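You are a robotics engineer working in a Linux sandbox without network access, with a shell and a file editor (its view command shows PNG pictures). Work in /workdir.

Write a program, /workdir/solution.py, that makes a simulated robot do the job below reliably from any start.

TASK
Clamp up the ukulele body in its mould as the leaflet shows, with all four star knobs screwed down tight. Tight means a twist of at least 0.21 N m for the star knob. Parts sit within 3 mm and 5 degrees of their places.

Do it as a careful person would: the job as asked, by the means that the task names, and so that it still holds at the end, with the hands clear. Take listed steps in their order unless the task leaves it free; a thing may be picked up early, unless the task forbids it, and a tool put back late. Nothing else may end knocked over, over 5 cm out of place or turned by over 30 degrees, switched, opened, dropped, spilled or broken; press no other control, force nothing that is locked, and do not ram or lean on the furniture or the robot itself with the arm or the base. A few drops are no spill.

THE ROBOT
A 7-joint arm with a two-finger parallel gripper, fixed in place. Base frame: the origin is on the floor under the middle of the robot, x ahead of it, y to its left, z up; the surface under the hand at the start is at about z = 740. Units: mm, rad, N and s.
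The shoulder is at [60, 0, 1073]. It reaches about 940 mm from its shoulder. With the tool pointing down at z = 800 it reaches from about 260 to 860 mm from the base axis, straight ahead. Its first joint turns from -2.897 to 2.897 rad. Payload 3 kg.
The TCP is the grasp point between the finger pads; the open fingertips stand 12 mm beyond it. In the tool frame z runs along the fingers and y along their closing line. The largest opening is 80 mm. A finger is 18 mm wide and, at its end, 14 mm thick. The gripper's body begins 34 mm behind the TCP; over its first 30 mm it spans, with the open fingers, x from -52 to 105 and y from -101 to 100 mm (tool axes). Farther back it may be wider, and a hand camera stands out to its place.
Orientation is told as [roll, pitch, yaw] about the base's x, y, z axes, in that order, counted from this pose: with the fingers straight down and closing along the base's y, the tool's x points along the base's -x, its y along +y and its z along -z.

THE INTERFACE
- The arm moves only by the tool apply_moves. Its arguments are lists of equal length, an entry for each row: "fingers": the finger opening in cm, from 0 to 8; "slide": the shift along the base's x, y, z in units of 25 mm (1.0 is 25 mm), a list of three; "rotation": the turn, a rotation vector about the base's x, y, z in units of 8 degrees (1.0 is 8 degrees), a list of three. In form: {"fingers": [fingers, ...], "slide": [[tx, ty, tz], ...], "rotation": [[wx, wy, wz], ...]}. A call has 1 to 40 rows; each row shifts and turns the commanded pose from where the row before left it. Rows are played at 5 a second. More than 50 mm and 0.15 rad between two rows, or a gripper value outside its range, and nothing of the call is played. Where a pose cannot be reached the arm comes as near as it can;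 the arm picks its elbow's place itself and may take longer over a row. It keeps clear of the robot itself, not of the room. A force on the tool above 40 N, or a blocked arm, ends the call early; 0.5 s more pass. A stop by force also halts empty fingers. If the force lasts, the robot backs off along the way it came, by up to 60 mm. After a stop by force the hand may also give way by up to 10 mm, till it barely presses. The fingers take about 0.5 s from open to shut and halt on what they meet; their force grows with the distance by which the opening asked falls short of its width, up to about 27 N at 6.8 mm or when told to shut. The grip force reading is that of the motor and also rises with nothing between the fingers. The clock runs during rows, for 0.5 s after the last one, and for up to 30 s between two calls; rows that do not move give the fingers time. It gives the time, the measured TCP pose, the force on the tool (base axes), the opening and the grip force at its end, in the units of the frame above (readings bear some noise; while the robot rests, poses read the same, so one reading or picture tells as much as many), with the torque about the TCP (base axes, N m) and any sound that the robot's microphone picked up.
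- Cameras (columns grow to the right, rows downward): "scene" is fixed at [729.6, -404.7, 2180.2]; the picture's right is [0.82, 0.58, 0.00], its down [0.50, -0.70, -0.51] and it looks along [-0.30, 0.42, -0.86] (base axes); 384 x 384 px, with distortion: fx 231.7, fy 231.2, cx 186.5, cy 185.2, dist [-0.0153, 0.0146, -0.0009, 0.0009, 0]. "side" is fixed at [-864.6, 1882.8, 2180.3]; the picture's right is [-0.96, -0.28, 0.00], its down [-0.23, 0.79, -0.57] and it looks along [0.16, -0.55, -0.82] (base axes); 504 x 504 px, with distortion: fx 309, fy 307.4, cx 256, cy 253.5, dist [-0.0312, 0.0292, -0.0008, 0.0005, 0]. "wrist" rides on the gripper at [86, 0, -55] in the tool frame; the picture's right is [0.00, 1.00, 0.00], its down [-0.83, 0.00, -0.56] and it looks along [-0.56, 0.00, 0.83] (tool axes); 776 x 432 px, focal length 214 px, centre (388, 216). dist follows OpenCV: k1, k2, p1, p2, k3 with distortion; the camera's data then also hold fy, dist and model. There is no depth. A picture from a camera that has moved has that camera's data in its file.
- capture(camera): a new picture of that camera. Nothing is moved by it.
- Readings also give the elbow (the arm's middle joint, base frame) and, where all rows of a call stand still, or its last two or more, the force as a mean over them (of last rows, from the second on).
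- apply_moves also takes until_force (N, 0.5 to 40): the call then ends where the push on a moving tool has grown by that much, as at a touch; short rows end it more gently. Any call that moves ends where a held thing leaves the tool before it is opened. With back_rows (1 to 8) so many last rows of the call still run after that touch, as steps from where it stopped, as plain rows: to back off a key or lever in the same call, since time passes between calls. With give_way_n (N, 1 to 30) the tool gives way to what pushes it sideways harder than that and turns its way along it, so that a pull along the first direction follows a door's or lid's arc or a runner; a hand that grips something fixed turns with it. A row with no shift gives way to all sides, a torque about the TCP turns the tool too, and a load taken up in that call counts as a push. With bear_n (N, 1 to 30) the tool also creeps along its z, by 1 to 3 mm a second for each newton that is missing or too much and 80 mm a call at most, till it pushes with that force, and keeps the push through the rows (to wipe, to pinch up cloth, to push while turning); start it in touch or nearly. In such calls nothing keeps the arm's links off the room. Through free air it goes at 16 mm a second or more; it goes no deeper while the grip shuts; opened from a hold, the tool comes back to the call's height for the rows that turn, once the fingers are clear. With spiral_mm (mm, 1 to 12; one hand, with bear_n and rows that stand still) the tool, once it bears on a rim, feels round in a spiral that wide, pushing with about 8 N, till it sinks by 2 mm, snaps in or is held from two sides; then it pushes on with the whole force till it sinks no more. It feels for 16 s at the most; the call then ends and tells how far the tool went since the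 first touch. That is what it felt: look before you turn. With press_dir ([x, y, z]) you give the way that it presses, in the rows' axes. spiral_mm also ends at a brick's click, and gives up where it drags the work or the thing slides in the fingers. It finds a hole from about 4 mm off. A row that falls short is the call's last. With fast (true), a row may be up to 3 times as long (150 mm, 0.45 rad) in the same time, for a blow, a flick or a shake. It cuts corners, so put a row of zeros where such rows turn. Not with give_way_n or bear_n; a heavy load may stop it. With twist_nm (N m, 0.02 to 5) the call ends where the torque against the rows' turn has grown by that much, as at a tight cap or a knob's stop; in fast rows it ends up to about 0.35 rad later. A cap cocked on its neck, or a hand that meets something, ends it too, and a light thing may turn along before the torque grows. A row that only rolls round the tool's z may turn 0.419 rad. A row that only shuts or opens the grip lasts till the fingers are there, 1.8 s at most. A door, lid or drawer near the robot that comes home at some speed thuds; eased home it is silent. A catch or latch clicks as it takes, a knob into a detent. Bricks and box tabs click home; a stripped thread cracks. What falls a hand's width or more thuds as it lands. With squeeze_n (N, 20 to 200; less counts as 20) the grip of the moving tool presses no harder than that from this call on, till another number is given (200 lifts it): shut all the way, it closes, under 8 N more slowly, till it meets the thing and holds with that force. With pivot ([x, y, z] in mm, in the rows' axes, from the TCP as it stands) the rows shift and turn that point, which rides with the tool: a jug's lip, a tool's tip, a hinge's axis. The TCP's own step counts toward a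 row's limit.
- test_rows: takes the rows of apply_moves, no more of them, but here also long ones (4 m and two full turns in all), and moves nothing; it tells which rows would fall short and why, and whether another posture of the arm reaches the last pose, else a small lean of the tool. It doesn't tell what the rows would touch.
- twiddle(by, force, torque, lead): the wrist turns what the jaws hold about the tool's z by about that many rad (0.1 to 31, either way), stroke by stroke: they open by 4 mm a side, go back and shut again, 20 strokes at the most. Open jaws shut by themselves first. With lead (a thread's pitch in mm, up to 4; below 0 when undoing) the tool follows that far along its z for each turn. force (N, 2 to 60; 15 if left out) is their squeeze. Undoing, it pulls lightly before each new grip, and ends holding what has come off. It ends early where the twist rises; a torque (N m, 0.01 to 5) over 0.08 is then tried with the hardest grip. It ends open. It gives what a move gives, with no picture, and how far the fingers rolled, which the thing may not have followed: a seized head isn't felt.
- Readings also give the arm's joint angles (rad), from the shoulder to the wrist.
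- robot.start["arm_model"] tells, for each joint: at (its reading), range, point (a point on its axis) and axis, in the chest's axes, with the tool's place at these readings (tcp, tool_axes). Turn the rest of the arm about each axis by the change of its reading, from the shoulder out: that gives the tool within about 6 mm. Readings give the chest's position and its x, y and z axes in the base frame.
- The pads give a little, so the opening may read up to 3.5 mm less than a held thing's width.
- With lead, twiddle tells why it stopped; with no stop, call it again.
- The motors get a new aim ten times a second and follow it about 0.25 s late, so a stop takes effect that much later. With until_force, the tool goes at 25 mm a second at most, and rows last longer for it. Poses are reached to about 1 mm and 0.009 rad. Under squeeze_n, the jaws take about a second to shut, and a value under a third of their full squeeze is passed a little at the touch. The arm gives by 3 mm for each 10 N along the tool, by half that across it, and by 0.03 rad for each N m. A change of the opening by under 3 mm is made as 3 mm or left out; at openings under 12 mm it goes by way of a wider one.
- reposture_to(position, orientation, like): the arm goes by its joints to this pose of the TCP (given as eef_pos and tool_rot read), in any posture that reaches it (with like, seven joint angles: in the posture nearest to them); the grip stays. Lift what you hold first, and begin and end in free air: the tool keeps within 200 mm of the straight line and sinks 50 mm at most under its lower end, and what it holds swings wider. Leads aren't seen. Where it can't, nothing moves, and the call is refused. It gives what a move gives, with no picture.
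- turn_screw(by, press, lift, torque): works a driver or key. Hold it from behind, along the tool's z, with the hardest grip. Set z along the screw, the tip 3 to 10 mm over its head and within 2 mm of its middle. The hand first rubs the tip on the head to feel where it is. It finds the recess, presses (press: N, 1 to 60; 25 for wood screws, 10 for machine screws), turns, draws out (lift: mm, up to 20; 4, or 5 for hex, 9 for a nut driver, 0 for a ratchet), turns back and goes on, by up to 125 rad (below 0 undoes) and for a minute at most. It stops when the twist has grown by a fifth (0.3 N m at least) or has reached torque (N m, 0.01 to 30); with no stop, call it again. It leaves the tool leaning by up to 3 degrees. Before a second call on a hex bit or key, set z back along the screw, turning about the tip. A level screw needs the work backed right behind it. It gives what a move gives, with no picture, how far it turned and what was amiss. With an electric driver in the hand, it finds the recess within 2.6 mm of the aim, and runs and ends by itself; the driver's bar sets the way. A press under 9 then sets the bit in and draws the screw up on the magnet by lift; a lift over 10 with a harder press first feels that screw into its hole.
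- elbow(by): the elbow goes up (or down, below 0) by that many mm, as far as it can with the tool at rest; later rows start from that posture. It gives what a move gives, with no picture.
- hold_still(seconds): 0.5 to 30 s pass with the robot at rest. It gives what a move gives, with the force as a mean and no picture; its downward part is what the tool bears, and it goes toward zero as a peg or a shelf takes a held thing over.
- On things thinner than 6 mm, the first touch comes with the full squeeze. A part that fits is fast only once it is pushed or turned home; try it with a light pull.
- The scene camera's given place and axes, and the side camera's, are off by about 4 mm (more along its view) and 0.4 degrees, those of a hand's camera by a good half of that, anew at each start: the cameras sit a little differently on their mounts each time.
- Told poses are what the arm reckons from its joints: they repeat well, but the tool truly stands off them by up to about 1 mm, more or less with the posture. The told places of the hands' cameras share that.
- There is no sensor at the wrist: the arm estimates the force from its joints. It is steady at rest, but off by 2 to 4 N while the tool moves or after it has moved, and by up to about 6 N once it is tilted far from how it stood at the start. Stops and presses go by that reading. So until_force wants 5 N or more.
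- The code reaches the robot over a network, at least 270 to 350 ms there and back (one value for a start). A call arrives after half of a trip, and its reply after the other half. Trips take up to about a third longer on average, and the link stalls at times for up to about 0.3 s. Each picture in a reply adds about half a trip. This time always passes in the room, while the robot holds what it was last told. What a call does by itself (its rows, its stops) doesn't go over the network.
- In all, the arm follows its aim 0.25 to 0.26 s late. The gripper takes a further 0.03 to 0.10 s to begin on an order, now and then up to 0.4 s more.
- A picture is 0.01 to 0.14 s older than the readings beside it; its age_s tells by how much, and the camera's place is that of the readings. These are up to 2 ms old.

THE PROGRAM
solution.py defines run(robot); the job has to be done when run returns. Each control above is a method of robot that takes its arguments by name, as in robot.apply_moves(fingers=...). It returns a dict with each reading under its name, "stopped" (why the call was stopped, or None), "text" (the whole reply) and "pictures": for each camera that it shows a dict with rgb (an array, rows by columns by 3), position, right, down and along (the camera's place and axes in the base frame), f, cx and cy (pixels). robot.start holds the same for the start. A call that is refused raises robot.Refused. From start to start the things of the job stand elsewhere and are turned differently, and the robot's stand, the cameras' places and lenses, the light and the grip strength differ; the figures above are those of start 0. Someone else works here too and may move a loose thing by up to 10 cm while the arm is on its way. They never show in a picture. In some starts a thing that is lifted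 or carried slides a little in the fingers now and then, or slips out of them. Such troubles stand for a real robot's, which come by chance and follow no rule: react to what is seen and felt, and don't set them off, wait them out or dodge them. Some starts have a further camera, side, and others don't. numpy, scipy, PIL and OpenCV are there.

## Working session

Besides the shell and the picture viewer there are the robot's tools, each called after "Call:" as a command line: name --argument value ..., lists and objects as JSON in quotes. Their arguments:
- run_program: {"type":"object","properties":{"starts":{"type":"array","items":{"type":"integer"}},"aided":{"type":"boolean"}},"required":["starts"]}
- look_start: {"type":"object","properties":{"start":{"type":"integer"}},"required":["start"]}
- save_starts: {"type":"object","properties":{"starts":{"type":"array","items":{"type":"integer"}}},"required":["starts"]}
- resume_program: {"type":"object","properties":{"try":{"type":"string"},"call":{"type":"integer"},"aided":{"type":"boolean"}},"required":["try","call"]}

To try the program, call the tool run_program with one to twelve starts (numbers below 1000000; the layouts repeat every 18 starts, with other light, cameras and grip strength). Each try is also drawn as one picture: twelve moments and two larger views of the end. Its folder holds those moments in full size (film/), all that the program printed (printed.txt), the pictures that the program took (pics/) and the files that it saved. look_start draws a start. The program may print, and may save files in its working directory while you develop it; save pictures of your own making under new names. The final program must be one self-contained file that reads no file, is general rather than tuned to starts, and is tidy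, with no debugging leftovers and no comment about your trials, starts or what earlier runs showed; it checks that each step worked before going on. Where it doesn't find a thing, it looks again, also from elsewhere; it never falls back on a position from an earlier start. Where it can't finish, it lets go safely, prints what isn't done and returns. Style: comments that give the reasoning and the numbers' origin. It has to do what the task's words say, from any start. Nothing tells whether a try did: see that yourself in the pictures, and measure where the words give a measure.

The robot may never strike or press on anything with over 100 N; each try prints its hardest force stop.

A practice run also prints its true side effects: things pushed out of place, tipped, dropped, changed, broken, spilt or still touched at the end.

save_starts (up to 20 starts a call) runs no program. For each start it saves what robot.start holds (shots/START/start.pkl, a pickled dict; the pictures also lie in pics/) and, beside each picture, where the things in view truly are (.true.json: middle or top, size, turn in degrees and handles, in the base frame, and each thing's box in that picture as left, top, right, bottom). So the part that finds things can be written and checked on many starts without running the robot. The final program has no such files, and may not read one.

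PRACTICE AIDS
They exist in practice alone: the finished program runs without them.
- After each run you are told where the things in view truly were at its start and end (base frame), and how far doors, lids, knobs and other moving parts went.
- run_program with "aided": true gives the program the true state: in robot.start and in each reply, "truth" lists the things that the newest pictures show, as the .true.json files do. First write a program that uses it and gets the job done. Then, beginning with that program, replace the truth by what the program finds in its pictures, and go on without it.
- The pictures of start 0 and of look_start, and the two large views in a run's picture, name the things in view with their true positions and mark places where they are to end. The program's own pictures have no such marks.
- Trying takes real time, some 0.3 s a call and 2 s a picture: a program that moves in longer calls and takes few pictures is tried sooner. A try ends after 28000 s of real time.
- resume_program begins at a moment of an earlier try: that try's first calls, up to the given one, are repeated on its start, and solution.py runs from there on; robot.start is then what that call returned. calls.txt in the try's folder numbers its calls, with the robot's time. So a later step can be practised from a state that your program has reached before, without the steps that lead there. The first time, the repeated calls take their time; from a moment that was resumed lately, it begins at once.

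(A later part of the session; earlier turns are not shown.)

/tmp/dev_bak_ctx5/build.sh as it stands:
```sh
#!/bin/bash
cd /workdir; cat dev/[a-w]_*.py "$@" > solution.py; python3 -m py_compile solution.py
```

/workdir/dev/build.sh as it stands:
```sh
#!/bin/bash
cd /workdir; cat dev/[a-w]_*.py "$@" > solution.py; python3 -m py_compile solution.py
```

```bash
cd /workdir; cat dev/b_shape.py dev/c_parts.py dev/c_zkit.py
```

```text
# ----------------------------------------------------------------------------
# Shapes: every thing is a stack of prisms
# ----------------------------------------------------------------------------
def circle(x, y, diameter, n=16):
    a = np.arange(n) * 2 * np.pi / n
    return np.c_[x + diameter / 2 * np.cos(a), y + diameter / 2 * np.sin(a)]


def rectangle(x0, x1, y0, y1):
    return np.array([[x0, y0], [x1, y0], [x1, y1], [x0, y1]], float)


def anticlockwise(ring):
    ring = np.asarray(ring, float)
    nxt = np.roll(ring, -1, 0)
    return ring if np.sum(ring[:, 0] * nxt[:, 1] - ring[:, 1] * nxt[:, 0]) > 0 else ring[::-1]


class Prism:
    """An outline with holes, drawn up from z0 to z1. `lines` names the edges worth
    looking for in a picture: t(op), b(ottom), u(pright)."""

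    def __init__(self, outline, z0, z1, holes=(), lines="tbu"):
        rings = [anticlockwise(outline)] + [anticlockwise(h)[::-1] for h in holes]
        self.z0, self.z1, self.lines = z0, z1, lines
        self.a = np.vstack(rings)
        self.d = np.vstack([np.roll(r, -1, 0) - r for r in rings])
        self.length = np.linalg.norm(self.d, axis=1)
        self.normal = unit(self.d[:, ::-1] * [1, -1])
        first = np.cumsum([0] + [len(r) for r in rings])
        self.before = np.concatenate([np.roll(np.arange(len(r)), 1) + k for r, k in zip(rings, first)])
        self.sharp = np.sum(self.normal * self.normal[self.before], 1) < np.cos(deg(50))
        self.low, self.high = np.r_[self.a.min(0), z0], np.r_[self.a.max(0), z1]
        self.middle = (self.low + self.high) / 2

    def along_outline(self, spacing):
        ends = np.cumsum(self.length)
        count = max(4, int(ends[-1] / spacing))
        s = (np.arange(count) + 0.5) * ends[-1] / count
        k = np.searchsorted(ends, s)
        return self.a[k] + self.d[k] * (1 - (ends[k] - s) / self.length[k])[:, None], k

    def edges(self, eye, spacing):
        """Points on the edges that face the eye, their directions, the way out of the
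        body at each, and whether it lies on the contour (only one of its faces shows)."""
        facing = np.sum((eye[:2] - self.a) * self.normal, 1) > 0
        xy, k = self.along_outline(spacing)
        rows = [np.zeros((0, 10))]
        for letter, z, up in (("t", self.z1, 1), ("b", self.z0, -1)):
            if letter in self.lines:
                cap = (eye[2] - z) * up > 0
                one = np.ones(len(k))
                row = np.c_[xy, z * one, unit(self.d[k]), 0 * one, self.normal[k], up * one, facing[k] != cap]
                rows.append(row[facing[k] | cap])
        if "u" in self.lines:
            contour = facing != facing[self.before]
            count = max(2, int((self.z1 - self.z0) / spacing))
            z = self.z0 + (np.arange(count) + 0.5) / count * (self.z1 - self.z0)
            for i in np.flatnonzero(contour | (facing & self.sharp)):
                out = unit(self.normal[i] + self.normal[self.before[i]])
                row = np.tile(np.r_[self.a[i], 0, Z, out, 0, contour[i]], (count, 1))
                row[:, 2] = z
                rows.append(row)
        return np.vstack(rows)

    def covers(self, xy):
        """Which points lie within the outline (even-odd rule)."""
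        dy = xy[:, None, 1] - self.a[:, 1]
        across = (dy < 0) != (dy < self.d[:, 1])
        slope = self.d[:, 0] / np.where(self.d[:, 1] == 0, 1, self.d[:, 1])
        return np.sum(across & (xy[:, None, 0] < self.a[:, 0] + dy * slope), 1) % 2 == 1

    def hides(self, points, eye):
        """Which points the prism hides from the eye."""
        ray = eye - points
        ray[np.abs(ray) < 1e-9] = 1e-9
        t0, t1 = (self.low - points) / ray, (self.high - points) / ray
        enter, leave = np.minimum(t0, t1).max(1), np.maximum(t0, t1).min(1)
        hidden = np.zeros(len(points), bool)
        near = np.flatnonzero((leave > np.maximum(enter, 0)) & (enter < 1))
        if len(near):
            p, r = points[near], ray[near]
            wx, wy = self.a[:, 0] - p[:, :1], self.a[:, 1] - p[:, 1:2]
            det = r[:, :1] * self.d[:, 1] - r[:, 1:2] * self.d[:, 0] + 1e-12
            t = (wx * self.d[:, 1] - wy * self.d[:, 0]) / det
            s = (wx * r[:, 1:2] - wy * r[:, :1]) / det
            z = p[:, 2:] + t * r[:, 2:]
            wall = (t > 0) & (t < 1) & (s >= 0) & (s <= 1) & (z > self.z0) & (z < self.z1)
            middle = (np.maximum(enter[near], 0) + np.minimum(leave[near], 1)) / 2
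            hidden[near] = wall.any(1) | self.covers((p + r * middle[:, None])[:, :2])
        return hidden

    def skin(self, spacing=10.0):
        """Points all over the prism, by default closer together than a fingertip is wide."""
        xy = np.vstack([self.along_outline(min(spacing, 4))[0], self.a[self.sharp]])
        heights = np.linspace(self.z0, self.z1, int((self.z1 - self.z0) / spacing) + 2)
        cell = min(spacing, 7)
        grid = np.mgrid[self.low[0]:self.high[0]:cell, self.low[1]:self.high[1]:cell].reshape(2, -1).T
        layers = [(xy, z) for z in heights] + [(grid[self.covers(grid)], z) for z in (self.z0, self.z1)]
        return np.vstack([np.c_[xy, np.full(len(xy), z)] for xy, z in layers])


def box(x0, x1, y0, y1, z0, z1, **more):
    return Prism(rectangle(x0, x1, y0, y1), z0, z1, **more)


def brick(dx, dy, dz, **more):
    return box(-dx / 2, dx / 2, -dy / 2, dy / 2, -dz / 2, dz / 2, **more)


def hidden_by(bodies, points, eye):
    """Which points any of the (prisms, pose) pairs hides from the eye."""
    hidden = np.zeros(len(points), bool)
    for prisms, T in bodies:
        back = inv(T)
        local, local_eye = carry(back, points), carry(back, eye)
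        for prism in prisms:
            hidden |= prism.hides(local, local_eye)
    return hidden


class Thing:
    """A shape and the pose at which it was last seen or left (None where that isn't known).
    `screen` is the shape with which it hides other things; it is `done` when it is in its final place."""

    def __init__(self, name, shape, T=None, screen=None, done=False):
        self.name, self.shape, self.T, self.done = name, shape, T, done
        self.screen = shape if screen is None else screen
        self.skin = np.vstack([prism.skin() for prism in shape])
        self.low, self.high = self.skin.min(0), self.skin.max(0)

    def bottom(self, T):
        return carry(T, self.skin)[:, 2].min()


# ----------------------------------------------------------------------------
# The kit, as measured from pictures. The mould's frame has its origin under the
# mould's middle at floor level, y towards TAIL and x towards the clamp bars.
# A part's own origin is its middle; sides and soundboard share the cavity's x, y.
# ----------------------------------------------------------------------------
BENCH, BOARD, FLOOR, RIM = 740.0, 752.7, 762.4, 798.2      # tops of bench, workboard, cavity floor, mould
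PIN_TOP, RIM_PIN_TOP, STUD_TOP = 776.4, 823.0, 846.0
THREAD, PITCH = 5.7, 1.0      # a knob slips down its M6 stud to this height above its seat
SIDE_TOP = FLOOR + 50
BAR_TOP = SIDE_TOP + 2.5 + 16
BOARD_X, BOARD_Y = (-138.0, 232.0), 460.0
STUDS = [(x, y) for y in (56.0, -74.0) for x in (103.0, -103.0)]
NECK_PIN, TAIL_PIN, WAIST_PINS, RIM_PINS = -100.1, 104.1, -26.4, 134.0
# Half of the cavity's outline, from neck to tail.
CAVITY_POINTS = [(0, -117.2), (19.9, -116.4), (39.6, -111.5), (52.9, -102.9), (60.3, -89.9), (62.2, -77),
                 (60.3, -61.2), (54.4, -44.3), (51.1, -25), (54.7, -8.3), (64.7, 8), (76.3, 26.8), (83.2, 44.6),
                 (84.7, 60), (81.9, 78), (72.3, 95.4), (57.3, 107.3), (39.8, 113.6), (20, 116.6), (0, 117.2)]
POCKETS = [(50.6, -80.0), (43.2, -8.0), (73.3, 55.0)]      # inner end (x) and middle (y) of each


def body_outline(outwards=0.0, n=48):
    """The cavity's outline moved outwards; points 0 to n are its +x half."""
    half = np.array(CAVITY_POINTS, float)
    loop = np.vstack([half, half[-2::-1] * [-1, 1]])
    t = np.r_[0, np.cumsum(np.linalg.norm(np.diff(loop, axis=0), axis=1))]
    spline, s = CubicSpline(t, loop, bc_type="periodic"), np.linspace(0, t[-1], 2 * n, endpoint=False)
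    return spline(s) + outwards * unit(spline(s, 1))[:, ::-1] * [1, -1]


def mould_shape():
    cavity = body_outline()
    shape = [Prism(rectangle(-118, 118, -152, 152), BOARD, RIM, holes=[cavity], lines="t"),
             Prism(cavity, BOARD, FLOOR, lines="")]
    shape += [Prism(circle(x, y, 6, 8), RIM, STUD_TOP, lines="u") for x, y in STUDS]
    shape += [Prism(circle(0, y, 6, 8), RIM, RIM_PIN_TOP, lines="") for y in (-RIM_PINS, RIM_PINS)]
    pins = [(0, NECK_PIN), (0, TAIL_PIN), (25, WAIST_PINS), (-25, WAIST_PINS)]
    return shape + [Prism(circle(x, y, 4, 8), FLOOR, PIN_TOP, lines="") for x, y in pins]


def side_shape(hand):
    """A bent side for the +x (hand 1) or -x (hand -1) half: 2.4 thick, 0.5 inside the cavity."""
    outer, inner = body_outline(-0.5)[:49], body_outline(-2.9)[:49]
    outer[[0, -1], 0] = inner[[0, -1], 0] = 0.5
    shape = [Prism(np.vstack([outer, inner[::-1]]) * [hand, 1], -25, 25)]
    for x, y in POCKETS:
        for y0, y1, top in ((y - 7.5, y - 4, 23.9), (y + 4, y + 7.5, 23.9), (y - 4, y + 4, 14.4)):
            wall = np.interp([y0, y1], inner[:, 1], inner[:, 0]) + 0.5
            outline = np.array([[x, y0], [wall[0], y0], [wall[1], y1], [x, y1]])
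            shape.append(Prism(outline * [hand, 1], 8.2, top, lines="t" if top > 20 else ""))
    return shape


def soundboard_shape():
    half = body_outline(1.2)[:49]
    half = half[half[:, 0] > 15]
    half = np.vstack([[12, -145], [12, -118.1], half, [12, 118.1], [12, 145]])
    holes = [circle(0, -44, 44, 28), circle(0, RIM_PINS, 6.6, 12), circle(0, -RIM_PINS, 6.6, 12)]
    return [Prism(np.vstack([half, half[::-1] * [-1, 1]]), -1.25, 1.25, holes=holes, lines="t")]


MOULD = mould_shape()
WORKBOARD = [box(*BOARD_X, -BOARD_Y, BOARD_Y, BENCH, BOARD)]
SOUNDBOARD = soundboard_shape()
BAR = [brick(234, 24, 16, holes=[circle(-103, 0, 7.8, 12), circle(103, 0, 7.8, 12)])]
WASHER = [Prism(circle(0, 0, 22, 24), -1.5, 1.5, holes=[circle(0, 0, 6.6, 12)], lines="t")]

NECK_BLOCK = [brick(43.6, 21.7, 49, holes=[circle(0, 0, 6.6, 12)])]
TAIL_BLOCK = [brick(35.8, 14, 49, holes=[circle(0, 0, 6.4, 12)])]
SPREADER = [brick(95.6, 18.6, 24, holes=[circle(x, 0, 7, 12) for x in (-25, 25)])]
LOBES = 13.6 + 1.6 * np.cos(np.arange(36) * np.pi / 3)      # six lobes, one of them on the x axis
KNOB = [Prism(circle(0, 0, 2, 36) * LOBES[:, None], -2, 9.5, holes=[circle(0, 0, 6.2, 12)]),
        Prism(circle(0, 0, 15.2), -9.5, -2, holes=[circle(0, 0, 6.2, 12)], lines="bu")]

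# The hand, in the tool's frame. Its shadow is drawn a little large, to mask it in pictures.
HAND_SHADOW_FRAME = pose(R=np.c_[Y, Z, X])


def hand_shadow(opening):
    finger = np.array([[-1, 13], [15.5, 13], [16, -6], [30, -26], [32, -60], [4, -60], [4, -28], [8, -22],
                       [6, -10], [-1, -10]]) + [opening / 2, 0]
    return [Prism(finger, -10.5, 10.5), Prism(finger * [-1, 1], -10.5, 10.5), box(-104, 104, -100, -34, -22, 22)]


# The workboard has fixed rests for bars, braces, soundboard and washers. Those of the soundboard
# are drawn 1.5 low, because a fingertip has to come right down to one of them.
BAR_HOMES = [flat(x, 0, 786.7, np.pi / 2) for x in (157, 209)]
WASHER_HOMES = [flat(-58 + 70 * k, 382, 764.2) for k in range(4)]
RESTS = ([box(x - 17, x + 17, y - 8, y + 8, BOARD, 778.7, lines="t") for x in (157, 209) for y in (-70, 70)]
         + [box(x - 4, x + 4, -440, -416, BOARD, 760.8, lines="t") for x in (-81, 15, 112.5, 181.5)]
         + [box(135, 159, y - 4, y + 4, BOARD, 760.8, lines="t") for y in (-375, -315)]
         + [box(x - 5, x + 5, 233, 303, BOARD, 765.1, lines="t") for x in (-38, 62)]
         + [Prism(circle(*T[:2, 3], 10), BOARD, 762.7, lines="t") for T in WASHER_HOMES])

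# The leaflet is an A3 card that leans back at 62 degrees on a prop. It is a prism on its side:
# LEAFLET_FRAME takes it to a level frame under the middle of its foot, x towards its back.
LEAFLET = [Prism([[0, 2.5], [1, 2], [140, 264], [139, 264.5]], -210, 210),
           Prism([[2, 2], [190, 0], [140, 262]], -209, 209, lines="")]
LEAFLET_FRAME = pose(R=np.c_[X, Z, -Y])


# ----------------------------------------------------------------------------
# The parts: where each waits, where it belongs and how it is held
# ----------------------------------------------------------------------------
class Grip:
    """The tool's pose in a part's frame, the width between the pads, and how much it is disliked.
    In a grip that is `askew` the part may turn as the pads close on it."""

    def __init__(self, at, closing, width, approach=-Z, cost=0.0, askew=False):
        y = unit(closing)
        self.T, self.width, self.cost = pose(at, np.c_[np.cross(y, approach), y, approach]), width, cost
        # Room for a millimetre or two of error on each side; under 12 mm the jaws take a detour.
        self.before, self.after = max(13, width + 8), max(13, width + 5)
        # The pads give by up to 3.5 mm.
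        self.askew, self.least = askew, 1.0 if askew else max(width / 2, width - 5)


def from_above(at, closing, width, cost=0.0, leans=(0,)):
    """Grips from above with the camera on either side, leaning about the closing line."""
    return [Grip(at, side * np.array(closing, float), width, rot(unit(closing) * deg(lean)) @ -Z, cost + abs(lean) / 10)
            for side in (1, -1) for lean in leans]


def all_round(middle, size, axis):
    """Grips on two opposite faces of a box, from every direction and on any patch of them."""
    closing, u, v = np.roll(np.eye(3), -axis, 0)
    half = np.array(size) / 2

    def face(across):
        return np.array([a * u + b * v for a in across(half @ u) for b in across(half @ v)])

    samples, grips = face(lambda h: np.linspace(-h, h, int(h) + 3)), []
    # On a small face the pad's middle may well lie beyond the edge. A long part held far from its middle swings.
    patches = face(lambda h: np.linspace(-1, 1, 5) * (h + 3.5 if h < 8 else h if h < 60 else 30))
    for angle, patch in itertools.product(deg([a + b for a in range(0, 360, 90) for b in (0, 18, 36, 45, 54, 72)]), patches):
        approach = rot(closing * angle) @ u
        # A pad is 18 mm square with its middle 3 mm beyond the TCP. It needs a span to hold a part
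        # against turning, and the part has to stay short of the palm, which is 34 mm behind the TCP.
        local = (samples - patch) @ np.c_[np.cross(closing, approach), approach]
        under = local[np.abs(local).max(1) < 8]
        span = np.linalg.norm(np.ptp(under, axis=0)) if len(under) else 0
        if span > 6 and np.all((local[:, 1] > -33) | (np.abs(local[:, 0]) > 60)):
            cost = 12 / span + np.linalg.norm(patch) / 40
            grips += [Grip(middle + patch - 3 * approach, side * closing, size[axis], approach, cost) for side in (1, -1)]
    return grips


def turns(count, over=False):
    """The turns about z, and the flips, that leave a part looking the same."""
    return np.array([pose(R=rot(Z * 2 * np.pi * k / count) @ flip)
                     for k in range(count) for flip in ([np.eye(3), rot(X * np.pi)] if over else [np.eye(3)])])


class Part(Thing):
    """`home` (its rest on the workboard, if it has one) and `seat` are in the mould's frame. `depth` is
    how far it slides from meeting its pins or pocket to its seat, `over` the height at which it is clear
    of all. `grips` serve to seat it. `ups` are its directions that may point up when it lies loose, and
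    `faces` the box and the closing axes by which it can be turned over."""

    def __init__(self, name, shape, home, seat, twins, grips, depth, over, ups=(Z,), faces=()):
        super().__init__(name, shape)
        self.home, self.seat, self.twins, self.grips = home, seat, twins, grips
        self.depth, self.over, self.ups, self.faces = depth, over, ups, faces
        self.radius = np.linalg.norm(self.high - self.low) / 2
        self.middle = (self.low + self.high) / 2
        self.held = None      # its pose in the tool's frame while it is in the hand
        self.last_seen = None      # its pose before it went missing

    def holds(self):
        """The grips that serve to move it about on the bench."""
        return self.grips + [grip for face in self.faces for grip in all_round(*face)]

    def centre(self, T=None):
        return carry(self.T if T is None else T, self.middle)

    def strays(self, T, other):
        """How far each corner of the part at T is from its place at another pose."""
        corners = np.where(CORNERS, self.low, self.high)
        return carry(T, corners) - carry(other, corners)

    def stances(self, ups, step):
        """The part resting on the origin, with each of these directions up and turned by steps of about `step`."""
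        count, kept = 12 * int(np.ceil(np.pi / 6 / step)), np.zeros((0, 3, 3))
        for up, k in itertools.product(ups, range(count)):
            R = rot(Z * 2 * np.pi * k / count) @ Rotation.align_vectors([Z], [up])[0].as_matrix()
            # The trace tells the angle between two rotations: twins of a kept one are left out.
            if np.einsum("kij,tij->kt", kept, R @ self.twins[:, :3, :3]).max(initial=0) < 1 + 2 * np.cos(3 / count):
                kept = np.vstack([kept, R[None]])
        return [pose(-R @ self.middle * [1, 1, 0] - Z * self.bottom(pose(R=R)), R) for R in kept]


LEANS = (0, -12, 12, -24, 24)


def side(hand):
    # Held by its wall between two pockets, near its centre of mass. 14 mm of it stand out of the mould.
    wall = body_outline(-1.7, 240)[:241]
    grips = []
    for y, cost in ((10, 0), (20, 2), (-32, 8)):
        k = np.argmin(np.abs(wall[:, 1] - y))
        along = wall[k + 1] - wall[k - 1]
        grips += from_above((hand * wall[k, 0], wall[k, 1], 26.5), (hand * along[1], -along[0], 0), 2.4, cost)
    home = flat(0, -285, BOARD + 25, -np.pi / 2) @ flat(15 * hand, -1.1, 0)
    return Part("bent side", side_shape(hand), home, flat(0, 0, FLOOR + 25), turns(1), grips, RIM - FLOOR, 55)


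def block(name, shape, y):
    # The fingers sit off the middle, away from the wall, and high, to keep the hand's body above the studs.
    size = 2 * shape[0].high
    grips = [g for off in (-4.5, 4.5) for g in from_above((0, off, 26.5), X, size[0], 0, LEANS)]
    return Part(name, shape, None, flat(0, y, FLOOR + 24.5), turns(2, True), grips, PIN_TOP - FLOOR, 62,
                (Z, Y, X), [(0 * Z, size, axis) for axis in range(3)])


def spreader():
    return Part("waist spreader", SPREADER, None, flat(0, WAIST_PINS, FLOOR + 12), turns(2, True),
                from_above((0, 0, 12), Y, 18.6, 0, LEANS), PIN_TOP - FLOOR, 62,
                (Z, Y, X), [(0 * Z, 2 * SPREADER[0].high, axis) for axis in (1, 2)])


def brace(name, length, home, y):
    # The fingertips stay just above the rests. At the medium brace's middle the neck block is in their way.
    grips = [g for off in (0, -34, 34) for g in from_above((off, 0, 8.5), Y, 7, abs(off) / 20, LEANS)]
    return Part(name, [brick(length, 7, 10)], home, flat(0, y, SIDE_TOP - 5.6), turns(2, True), grips, 9.5, 20,
                (Z, Y, X), [(0 * Z, (length, 7, 10), axis) for axis in (1, 2)])


def soundboard():
    # One finger goes into the sound hole and the other to the waist, where the two edges are nearest.
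    # Each flat pad bridges a hollow edge and so stands off it a little. A rest runs under the hole's
    # edge, so the fingertips end level with the underside; higher still if it lies on the bare bench.
    grips = []
    for hand, (z, cost) in itertools.product((1, -1), ((10.5, 0), (11.7, 3))):
        closing = unit([hand * 52.7, 11.5, 0])
        grips += from_above(np.array([0, -44, z]) + 37.4 * closing, closing, 34.6, cost)
    return Part("soundboard", SOUNDBOARD, flat(32, 268, 767.9, np.pi / 2), flat(0, 0, SIDE_TOP + 1.25), turns(1),
                grips, RIM_PIN_TOP - SIDE_TOP, 18)


def bar(home, y):
    grips = from_above((0, 0, 7.5), Y, 24, 0, (0,))
    return Part("clamp bar", BAR, home, flat(0, y, BAR_TOP - 8), turns(2, True), grips, STUD_TOP - BAR_TOP + 16, 40,
                (Z, Y, X), [(0 * Z, 2 * BAR[0].high, axis) for axis in (1, 2)])


def washer(home, x, y):
    # The second grip is for a washer that has fallen flat on the bench.
    grips = from_above((0, 0, 9), Y, 22, 0, (0, -18, 18)) + from_above((0, 0, 11.4), Y, 22, 2)
    return Part("washer", WASHER, home, flat(x, y, BAR_TOP + 1.5), turns(12), grips, STUD_TOP - BAR_TOP, 24)


def knob(x, y):
    # Best held on two lobes a side. Beside the workboard's edge it may have to be held askew, or high up.
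    grips = [g for spin, width, cost in ((90, 26.8, 0), (0, 30.4, 0.7), (15, 29.5, 1), (-15, 29.5, 1))
             for z, more in ((8, 0), (12.5, 0.7), (16.5, 2)) for g in from_above(z * Z, rot(Z * deg(spin)) @ X, width, cost + more)]
    grips += from_above(8 * Z, Y, 26.8, 0, (-24, 24))
    # It may lie on its top, on two lobes, or slant on two lobes and the boss. It is turned over by two lobes' tips.
    return Part("star knob", KNOB, None, flat(x, y, BAR_TOP + 3 + 9.5), turns(6), grips,
                STUD_TOP - BAR_TOP - 3, 22, (Z, Y, -Z, unit([0, 0.8, 0.6])), [(3.75 * Z, (30.4, 2, 11.5), 0)])


def kit():
    """All parts, in the leaflet's order."""
    return ([side(1), side(-1), block("neck block", NECK_BLOCK, NECK_PIN), block("tail block", TAIL_BLOCK, TAIL_PIN),
             spreader(), brace("long brace", 160.5, flat(-33, -428, 765.8), 55),
             brace("short brace", 100, flat(147, -345, 765.8, np.pi / 2), -8),
             brace("medium brace", 115, flat(147, -428, 765.8), -80), soundboard(),
             bar(BAR_HOMES[0], 56), bar(BAR_HOMES[1], -74)]
            + [washer(home, *stud) for home, stud in zip(WASHER_HOMES, STUDS)] + [knob(*stud) for stud in STUDS])
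```

```bash
cd /workdir; dev/build.sh dev/x4.py; wc solution.py; cat v/loose.txt | head -40
```

```text
  1936  13756 103944 solution.py
layout 0 leaflet [315.  90.] -10
   2 neck b at [ 281.7 -268.5  750.8] up [0. 1. 0.] x [-0.12  0.99  0.  ] r 696
   3 tail b at [ 273.9 -161.5  750.6] up [ 0.01  1.   -0.01] x [-0.1   0.99  0.01] r 657
   4 waist  at [ 263.8 -401.2  749.3] up [0. 1. 0.] x [0.25 0.97 0.  ] r 738
   15 star k at [ 76.5 487.6 749.5] up [0. 0. 1.] x [0.72 0.69 0.  ] r 675
   16 star k at [-136.4  420.   762.2] up [0. 0. 1.] x [0.98 0.18 0.  ] r 497
   17 star k at [ 30.8 480.2 753.4] up [-0.  1.  0.] x [-0.98  0.22 -0.  ] r 640
   18 star k at [-71.4 473.1 752.9] up [-0.32  0.61  0.73] x [-0.08  0.95 -0.32] r 575
layout 1 leaflet [288.  15.] 1
   2 neck b at [ 221.  -187.3  777.2] up [-0. -0.  1.] x [ 0.07  1.   -0.  ] r 669
   3 tail b at [ 264.  -331.6  747. ] up [-0.  1.  0.] x [ 0.54  0.84 -0.  ] r 750
   4 waist  at [ 183.3 -281.3  764.7] up [-0. -0.  1.] x [ 0.22  0.98 -0.  ] r 657
   15 star k at [152.1 450.1 762.2] up [ 0. -0.  1.] x [ 1.   -0.04  0.  ] r 780
   16 star k at [ 53.3 472.4 751.5] up [ 0.16 -0.25  0.95] x [ 0.81 -0.56  0.16] r 725
   17 star k at [217.2 447.4 762.2] up [ 0. -0.  1.] x [ 0.68 -0.73  0.  ] r 829
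   18 star k at [-87.7 480.8 753.1] up [ 0.87  0.5  -0.  ] x [-0.49 -0.09  0.87] r 646
layout 2 leaflet [274.  -1.] -2
   2 neck b at [ 181.4 -228.2  777.2] up [ 0. -0.  1.] x [-0.55  0.83  0.  ] r 718
   3 tail b at [ 265.1 -297.9  764.5] up [-0.  0.  1.] x [ 0.98  0.2  -0.  ] r 822
   4 waist  at [ 260.2 -377.7  749.3] up [ 0.  1. -0.] x [-0.22  0.98  0.  ] r 854
   15 star k at [135.3 423.3 762.2] up [-0.  0.  1.] x [ 1.    0.05 -0.  ] r 731
   16 star k at [ -6.  422.7 762.2] up [-0.  0.  1.] x [ 0.7  -0.71 -0.  ] r 615
   17 star k at [-99.8 387.3 762.2] up [-0.  0.  1.] x [ 0.99 -0.14 -0.  ] r 520
   18 star k at [-39.9 473.7 749.5] up [-0.  0.  1.] x [ 1.   -0.08 -0.  ] r 623
layout 3 leaflet [306.  73.] 4
   2 neck b at [ 190.2 -242.4  777.2] up [-0.  0.  1.] x [-0.31  0.95 -0.  ] r 584
   3 tail b at [ 277.  -251.3  747. ] up [-0.  1. -0.] x [ 0.44  0.9  -0.  ] r 670
   4 waist  at [ 227.3 -348.   764.7] up [-0. -0.  1.] x [ 0.57  0.82 -0.  ] r 657
   15 star k at [ -6.4 453.5 762.2] up [-0. -0.  1.] x [ 0.92  0.4  -0.  ] r 636
   16 star k at [ 46.5 431.  762.2] up [-0. -0.  1.] x [ 0.87  0.49 -0.  ] r 650
   17 star k at [132.4 520.1 753.3] up [0.03 0.   1.  ] x [0.68 0.73 0.03] r 773
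   18 star knob missing [(array([-150.,  305.,  752.]), 54), (array([ -5., 455., 762.]), 0), (array([ 48., 432., 762.]), 0)]
layout 4 leaflet [289.  51.] -2
   2 neck b at [ 260.1 -278.3  764.5] up [-0.  0.  1.] x [-0.33  0.95 -0.  ] r 820
   3 tail b at [ 251.8 -349.3  764.5] up [-0. -0.  1.] x [ 0.33  0.94 -0.  ] r 837
   4 waist  at [ 198.  -315.1  764.7] up [ 0. -0. -1.] x [ 0.18 -0.98  0.  ] r 774
   15 star k at [-123.5  402.2  762.2] up [-0. -0.  1.] x [ 0.88  0.48 -0.  ] r 577
   16 star k at [-71.3 428.8 762.2] up [-0. -0.  1.] x [ 0.82  0.58 -0.  ] r 633
   17 star k at [123.6 478.2 749.5] up [-0. -0.  1.] x [ 0.69  0.72 -0.  ] r 812
   18 star k at [252.1 421.4 751.9] up [-0.   0.8  0.6] x [ 0.62  0.78 -0.  ] r 887
```

Call:
run_program --starts '[18,28]'

```text
start 18: the program ran to its end; ended at 1309 s after 251 calls; force stops 0; side effects: none; picture: runs/027_start18/film.png
truly, at the start (base frame, mm): bent side middle [427.0, -322.0, 778.0], turned -180.0 degrees; bent side middle [427.0, -207.0, 778.0], turned -180.0 degrees; neck block middle [712.0, -249.0, 751.0], turned -167.0 degrees; tail block middle [705.0, -140.0, 747.0], turned -85.0 degrees; waist spreader middle [692.0, -382.0, 749.0], turned -101.0 degrees; medium brace middle [575.0, -408.0, 766.0], turned -90.0 degrees; short brace middle [575.0, -325.0, 766.0], turned 0.0 degrees; soundboard middle [460.0, 288.0, 768.0], turned 0.0 degrees; clamp bar middle [585.0, 20.0, 787.0], turned 0.0 degrees; clamp bar middle [637.0, 20.0, 787.0], turned 0.0 degrees; thick washer middle [370.0, 402.0, 764.0], turned -90.0 degrees; thick washer middle [440.0, 402.0, 764.0], turned -90.0 degrees; thick washer middle [510.0, 402.0, 764.0], turned -90.0 degrees; thick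 washer middle [580.0, 402.0, 764.0], turned -90.0 degrees; star knob middle [357.0, 494.0, 752.0], turned -86.0 degrees; star knob middle [459.0, 501.0, 753.0], turned 167.0 degrees
truly, at the end (base frame, mm): bent side middle [434.0, -258.0, 785.0], turned -148.0 degrees; bent side middle [429.0, -208.0, 778.0], turned -180.0 degrees; neck block middle [712.0, -249.0, 751.0], turned -167.0 degrees; waist spreader middle [692.0, -382.0, 749.0], turned -101.0 degrees; medium brace middle [575.0, -408.0, 766.0], turned -90.0 degrees; short brace middle [575.0, -325.0, 766.0], turned 0.0 degrees; long brace middle [395.0, -408.0, 766.0], turned -90.0 degrees; soundboard middle [460.0, 288.0, 768.0], turned 0.0 degrees; clamp bar middle [585.0, 20.0, 787.0], turned 0.0 degrees; clamp bar middle [637.0, 20.0, 787.0], turned 0.0 degrees; thick washer middle [370.0, 402.0, 764.0], turned -90.0 degrees; thick washer middle [440.0, 402.0, 764.0], turned -90.0 degrees; thick washer middle [510.0, 402.0, 764.0], turned -90.0 degrees; thick washer middle [580.0, 402.0, 764.0], turned -90.0 degrees; star knob middle [292.0, 440.0, 762.0], turned 130.0 degrees; star knob middle [357.0, 494.0, 752.0], turned -86.0 degrees
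lution.py", line 1884, in work
    self.assemble()
    ~~~~~~~~~~~~~^^
  File "solution.py", line 1889, in assemble
    self.install(part)
    ~~~~~~~~~~~~^^^^^^
  File "solution.py", line 1751, in install
    raise Missing(f"can't find the {part.name}")
<run_path>.Missing: can't find the bent side

start 28: the program ran to its end; ended at 1871 s after 948 calls; force stops 0; side effects: none; picture: runs/027_start28/film.png
truly, at the start (base frame, mm): bent side middle [565.0, 109.0, 778.0], turned -135.0 degrees; bent side middle [484.0, 190.0, 778.0], turned -135.0 degrees; neck block middle [737.0, 229.0, 778.0], turned 94.0 degrees; tail block middle [664.0, 398.0, 759.0], turned 110.0 degrees; waist spreader middle [694.0, 352.0, 749.0], turned -173.0 degrees; medium brace middle [730.0, 153.0, 766.0], turned -45.0 degrees; short brace middle [672.0, 212.0, 766.0], turned 45.0 degrees; long brace middle [603.0, 26.0, 766.0], turned -45.0 degrees; soundboard middle [157.0, 564.0, 768.0], turned 45.0 degrees; clamp bar middle [435.0, 463.0, 787.0], turned 45.0 degrees; clamp bar middle [472.0, 500.0, 787.0], turned 45.0 degrees; thick washer middle [13.0, 581.0, 764.0], turned -45.0 degrees; thick washer middle [62.0, 631.0, 764.0], turned -45.0 degrees; thick washer middle [112.0, 680.0, 764.0], turned -45.0 degrees; thick washer middle [161.0, 730.0, 764.0], turned -45.0 degrees; star knob middle [-30.0, 567.0, 762.0], turned 145.0 degrees
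truly, at the end (base frame, mm): bent side middle [354.0, 382.0, 787.0], turned -45.0 degrees; bent side middle [294.0, 322.0, 787.0], turned -45.0 degrees; neck block middle [395.0, 281.0, 787.0], turned 136.0 degrees; tail block middle [250.0, 425.0, 787.0], turned 135.0 degrees; waist spreader middle [343.0, 334.0, 774.0], turned 135.0 degrees; medium brace middle [380.0, 296.0, 806.0], turned -45.0 degrees; short brace middle [329.0, 347.0, 806.0], turned -45.0 degrees; long brace middle [285.0, 391.0, 806.0], turned -45.0 degrees; soundboard middle [323.0, 352.0, 813.0], turned -45.0 degrees; clamp bar middle [284.0, 392.0, 822.0], turned -45.0 degrees; clamp bar middle [376.0, 300.0, 822.0], turned -45.0 degrees; thick washer middle [356.0, 465.0, 832.0], turned -76.0 degrees; thick washer middle [211.0, 318.0, 832.0], turned -134.0 degrees; star knob middle [449.0, 372.0, 843.0], turned -173.0 degrees; star knob middle [212.0, 318.0, 843.0], turned -142.0 degrees; star knob middle [304.0, 227.0, 843.0], turned -70.0 degrees
done
```

```bash
cd /workdir; cut -c1-200 runs/027_start18/log.txt | head -80
```

```text
[3 c9 13s]   hop [ 0.44 -0.31 -0.43  2.79 -0.21  0.64 -1.37] [-0.11 -0.29  0.17  2.8   0.08  0.63 -2.82] 4.68
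[3 c11 15s]   hopped [-0.02 -0.    0.02  0.    0.01  0.   -0.01] [-0.12 -0.37 -0.28  0.15  0.07  0.08]
[4 c14 16s]   hop [-0.13 -0.29  0.19  2.8   0.09  0.63 -2.82] [-0.12 -0.29  0.17  2.8   0.08  0.63  1.38] 0.11
[4 c16 19s]   hopped [-0.02  0.    0.02 -0.    0.    0.   -0.01] [ 0.18 -0.17  0.05 -0.11 -0.02  0.25]
[6 c22 23s] mould [427.76  20.25   0.  ] -0.21 0.95
[10 c34 69s] guesses [('wais', 0.95), ('tail', 0.93), ('neck', 0.89), ('tail', 0.6), ('tail', 0.55), ('wais', 0.52), ('tail', 0.51), ('neck', 0.49)]
[10 c34 69s] found waist spreader 0.95 at [ 265.5 -402.   749.3] up [-0.  1.  0.] x [ 0.23  0.97 -0.  ]
[10 c34 69s] found tail block 0.93 at [ 277.9 -159.3  747. ] up [-0.  1.  0.] x [-0.09  1.   -0.  ]
[10 c34 69s] found neck block 0.89 at [ 285.  -268.   750.9] up [-0.  1.  0.] x [-0.12  0.99 -0.  ]
[14 c46 103s] guesses [('star', 0.9), ('star', 0.89), ('star', 0.86), ('star', 0.61), ('star', 0.58), ('star', 0.57), ('star', 0.54), ('star', 0.54)]
[14 c46 103s] found star knob 0.9 at [-138.2  419.8  762.2] up [ 0. -0.  1.] x [0.99 0.17 0.  ]
[14 c46 103s] found star knob 0.89 at [ 75.2 488.  749.5] up [ 0. -0.  1.] x [0.73 0.69 0.  ]
[14 c46 103s] found star knob 0.86 at [ 29.5 480.6 753.4] up [-0.  1. -0.] x [-0.98  0.21 -0.  ]
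[14 c46 114s] closer look [-65.24 475.05 752.  ]
[16 c52 125s] guesses [('star', 0.63), ('star', 0.56), ('star', 0.55), ('star', 0.41)]
[16 c52 133s] guesses [('star', 0.86), ('star', 0.84), ('star', 0.64), ('star', 0.64), ('star', 0.62), ('star', 0.62), ('star', 0.59), ('star', 0.53)]
[16 c52 133s] found star knob 0.86 at [-72.7 473.7 751.5] up [ 0.67 -0.02  0.74] x [-0.65 -0.36  0.67]
[16 c52 133s] plan bent side stops 0 cost 1.92 grip [63.8   9.69 26.5 ] [-0.82  0.57 -0.  ] tilt [0. 0.]
[17 c55 138s]   refit bent side [ 2.15  0.28  0.28 -0.1   0.   -0.04] 0.92
[17 c58 139s]   gripped 2.0 [-0.7  0.6 -0.1] [0.38 0.46 0.6  0.14 0.25 0.15]
[17 c60 143s]    STOP apply_moves stopped in row 9: the held thing left the tool; the commanded pose is now the measured one [461.9, -178.8, 924.7] [-1.4, -1.3, 1.6]
[17 c60 143s] TROUBLE a part slipped from the fingers 0.0 [  34.87 -198.92  924.7 ] .0, 0.0001, -0.0001], [-0.0001, 1.0, 0.0001], [0.0001, -0.0001, 1.0]] | stopped in row 9: the held thing left the to
[17 c60 143s] hunt bent side 0 [  13.64 -188.64  752.7 ]
[20 c69 163s] guesses [('bent', 0.27), ('bent', 0.25), ('bent', 0.23), ('bent', 0.2), ('bent', 0.14), ('bent', 0.1), ('bent', 0.05), ('bent', -0.03)]
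[20 c69 170s] closer look [ -76.58 -128.97  810.2 ]
[22 c75 181s] guesses [('bent', 0.28), ('bent', 0.24), ('bent', -0.04), ('bent', -0.28)]
[22 c75 220s] guesses [('bent', 0.31), ('bent', -0.2), ('bent', -0.56), ('bent', -0.85), ('bent', -0.9), ('bent', -1.16), ('bent', -1.25), ('bent', -1.71)]
[22 c75 229s] closer look [ -19.97 -294.26  777.7 ]
[23 c78 236s]   hop [-0.1   0.24 -0.51  2.47  0.04  0.59 -0.68] [-0.85  0.2   0.14  2.48  0.12  0.59  0.55] 6.75
[23 c80 238s]   hopped [ 0.03 -0.   -0.03 -0.    0.01  0.01 -0.  ] [-0.49 -0.43  0.28  0.18  0.27 -0.14]
[24 c83 241s] guesses [('bent', 0.27), ('bent', 0.21), ('bent', 0.16), ('bent', 0.12)]
[24 c83 262s] guesses [('bent', 0.38), ('bent', 0.35), ('bent', 0.31), ('bent', 0.3), ('bent', -0.1), ('bent', -0.14), ('bent', -0.41), ('bent', -1.56)]
[24 c83 271s] closer look [  63.9  -258.46  764.7 ]
[26 c89 283s] guesses [('bent', -0.18), ('bent', -0.18), ('bent', -0.24), ('bent', -2.08)]
[26 c89 305s] guesses [('bent', 0.41), ('bent', 0.28), ('bent', 0.27), ('bent', 0.16), ('bent', 0.13), ('bent', -0.31), ('bent', -0.97), ('bent', -1.18)]
[26 c89 305s] hunt bent side 1 [  13.64 -188.64  752.7 ]
[29 c98 328s] guesses [('bent', 0.31), ('bent', 0.31), ('bent', 0.29), ('bent', 0.22), ('bent', 0.2), ('bent', 0.19), ('bent', 0.15), ('bent', -0.43)]
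[29 c98 339s] closer look [ -76.58 -128.97  810.2 ]
[31 c104 349s] guesses [('bent', 0.26), ('bent', 0.24), ('bent', 0.21), ('bent', 0.04)]
[31 c104 389s] guesses [('bent', 0.38), ('bent', 0.37), ('bent', 0.36), ('bent', 0.35), ('bent', 0.3), ('bent', 0.01), ('bent', -0.65), ('bent', -2.07)]
[31 c104 399s] closer look [ -19.94 -300.76  777.7 ]
[33 c110 411s] guesses [('bent', 0.25), ('bent', 0.24), ('bent', 0.24), ('bent', 0.07)]
[33 c110 434s] guesses [('bent', 0.51), ('bent', 0.36), ('bent', 0.34), ('bent', 0.32), ('bent', 0.31), ('bent', 0.25), ('bent', -0.31), ('bent', -1.37)]
[33 c110 444s] closer look [  63.9  -258.46  764.7 ]
[35 c116 456s] guesses [('bent', 0.15), ('bent', 0.05), ('bent', -0.38), ('bent', -1.89)]
[35 c116 474s] guesses [('bent', 0.35), ('bent', 0.3), ('bent', 0.29), ('bent', 0.26), ('bent', 0.04), ('bent', -0.36), ('bent', -1.16), ('bent', -1.54)]
[35 c116 474s] hunt bent side 2 [ -60.  -160.   752.7]
[38 c125 499s] guesses [('bent', 0.28), ('bent', 0.2), ('bent', 0.12), ('bent', 0.09), ('bent', 0.08), ('bent', 0.08), ('bent', -0.42), ('bent', -1.1)]
[38 c125 509s] closer look [ -80.15 -120.07  810.2 ]
[40 c131 522s] guesses [('bent', 0.29), ('bent', 0.25), ('bent', -0.01), ('bent', -0.85)]
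[40 c131 557s] guesses [('bent', 0.39), ('bent', 0.32), ('bent', 0.26), ('bent', -0.67), ('bent', -1.07), ('bent', -1.34), ('bent', -1.54), ('bent', -1.87)]
[40 c131 565s] closer look [ -22.11 -265.36  777.7 ]
[42 c137 576s] guesses [('bent', 0.22), ('bent', 0.16), ('bent', -0.51), ('bent', -1.54)]
[42 c137 599s] guesses [('bent', 0.42), ('bent', 0.39), ('bent', 0.36), ('bent', 0.31), ('bent', 0.1), ('bent', -0.02), ('bent', -0.21), ('bent', -1.08)]
[42 c137 608s] closer look [ -90.09 -135.11  842.9 ]
[44 c143 620s] guesses [('bent', 0.34), ('bent', 0.3), ('bent', -0.76), ('bent', -0.97)]
[44 c143 647s] guesses [('bent', 0.35), ('bent', 0.32), ('bent', 0.28), ('bent', -0.66), ('bent', -0.86), ('bent', -0.97), ('bent', -1.16), ('bent', -1.66)]
[44 c143 647s] hunt bent side 3 [ 100.  -160.   752.7]
[47 c152 673s] guesses [('bent', 0.28), ('bent', 0.16), ('bent', -0.41), ('bent', -0.49), ('bent', -1.16), ('bent', -1.36), ('bent', -1.36), ('bent', -1.39)]
[47 c152 679s] closer look [  70.37 -260.11  764.7 ]
[49 c158 689s] guesses [('bent', 0.03), ('bent', -0.07), ('bent', -0.09), ('bent', -1.9)]
[49 c158 708s] guesses [('bent', 0.29), ('bent', 0.27), ('bent', 0.19), ('bent', -0.4), ('bent', -0.47), ('bent', -0.75), ('bent', -0.98), ('bent', -1.11)]
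[49 c158 715s] closer look [  -5.26 -226.89  777.7 ]
[51 c164 725s] guesses [('bent', 0.19), ('bent', -0.51), ('bent', -0.66), ('bent', -1.51)]
[51 c164 742s] guesses [('bent', 0.37), ('bent', 0.35), ('bent', 0.33), ('bent', 0.33), ('bent', 0.28), ('bent', 0.28), ('bent', -1.25), ('bent', -1.4)]
[51 c164 751s] closer look [   4.91 -135.35  810.2 ]
[53 c170 762s] guesses [('bent', -0.56), ('bent', -1.78), ('bent', -1.9), ('bent', -2.16)]
[53 c170 802s] guesses [('bent', 0.4), ('bent', 0.32), ('bent', 0.23), ('bent', 0.01), ('bent', -0.06), ('bent', -0.61), ('bent', -1.23), ('bent', -1.35)]
[53 c170 802s] hunt bent side 4 [ -60.  -320.   752.7]
[56 c179 825s] guesses [('bent', 0.3), ('bent', 0.26), ('bent', 0.25), ('bent', 0.09), ('bent', -0.0), ('bent', -0.27), ('bent', -0.28), ('bent', -0.3)]
[56 c179 832s] closer look [ -49.95 -334.96  764.7 ]
[58 c185 841s] guesses [('bent', 0.16), ('bent', 0.05), ('bent', -0.07), ('bent', -1.91)]
[58 c185 862s] guesses [('bent', 0.47), ('bent', 0.41), ('bent', 0.38), ('bent', 0.37), ('bent', 0.3), ('bent', -1.54), ('bent', -1.75), ('bent', -1.78)]
[58 c185 868s] closer look [  -9.64 -282.31  777.7 ]
[60 c191 880s] guesses [('bent', 0.13), ('bent', 0.07), ('bent', -0.11), ('bent', -1.93)]
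[60 c191 901s] guesses [('bent', 0.62), ('bent', 0.39), ('bent', 0.36), ('bent', 0.35), ('bent', 0.3), ('bent', 0.29), ('bent', 0.27), ('bent', -0.61)]
[60 c191 908s] closer look [  19.93 -299.71  764.7 ]
[62 c197 920s] guesses [('bent', 0.27), ('bent', -0.07), ('bent', -0.41), ('bent', -0.64)]
[62 c197 943s] guesses [('bent', 0.35), ('bent', 0.28), ('bent', 0.24), ('bent', 0.15), ('bent', 0.01), ('bent', -0.15), ('bent', -1.33), ('bent', -1.9)]
[62 c197 943s] hunt bent side 5 [ 100.  -320.   752.7]
```

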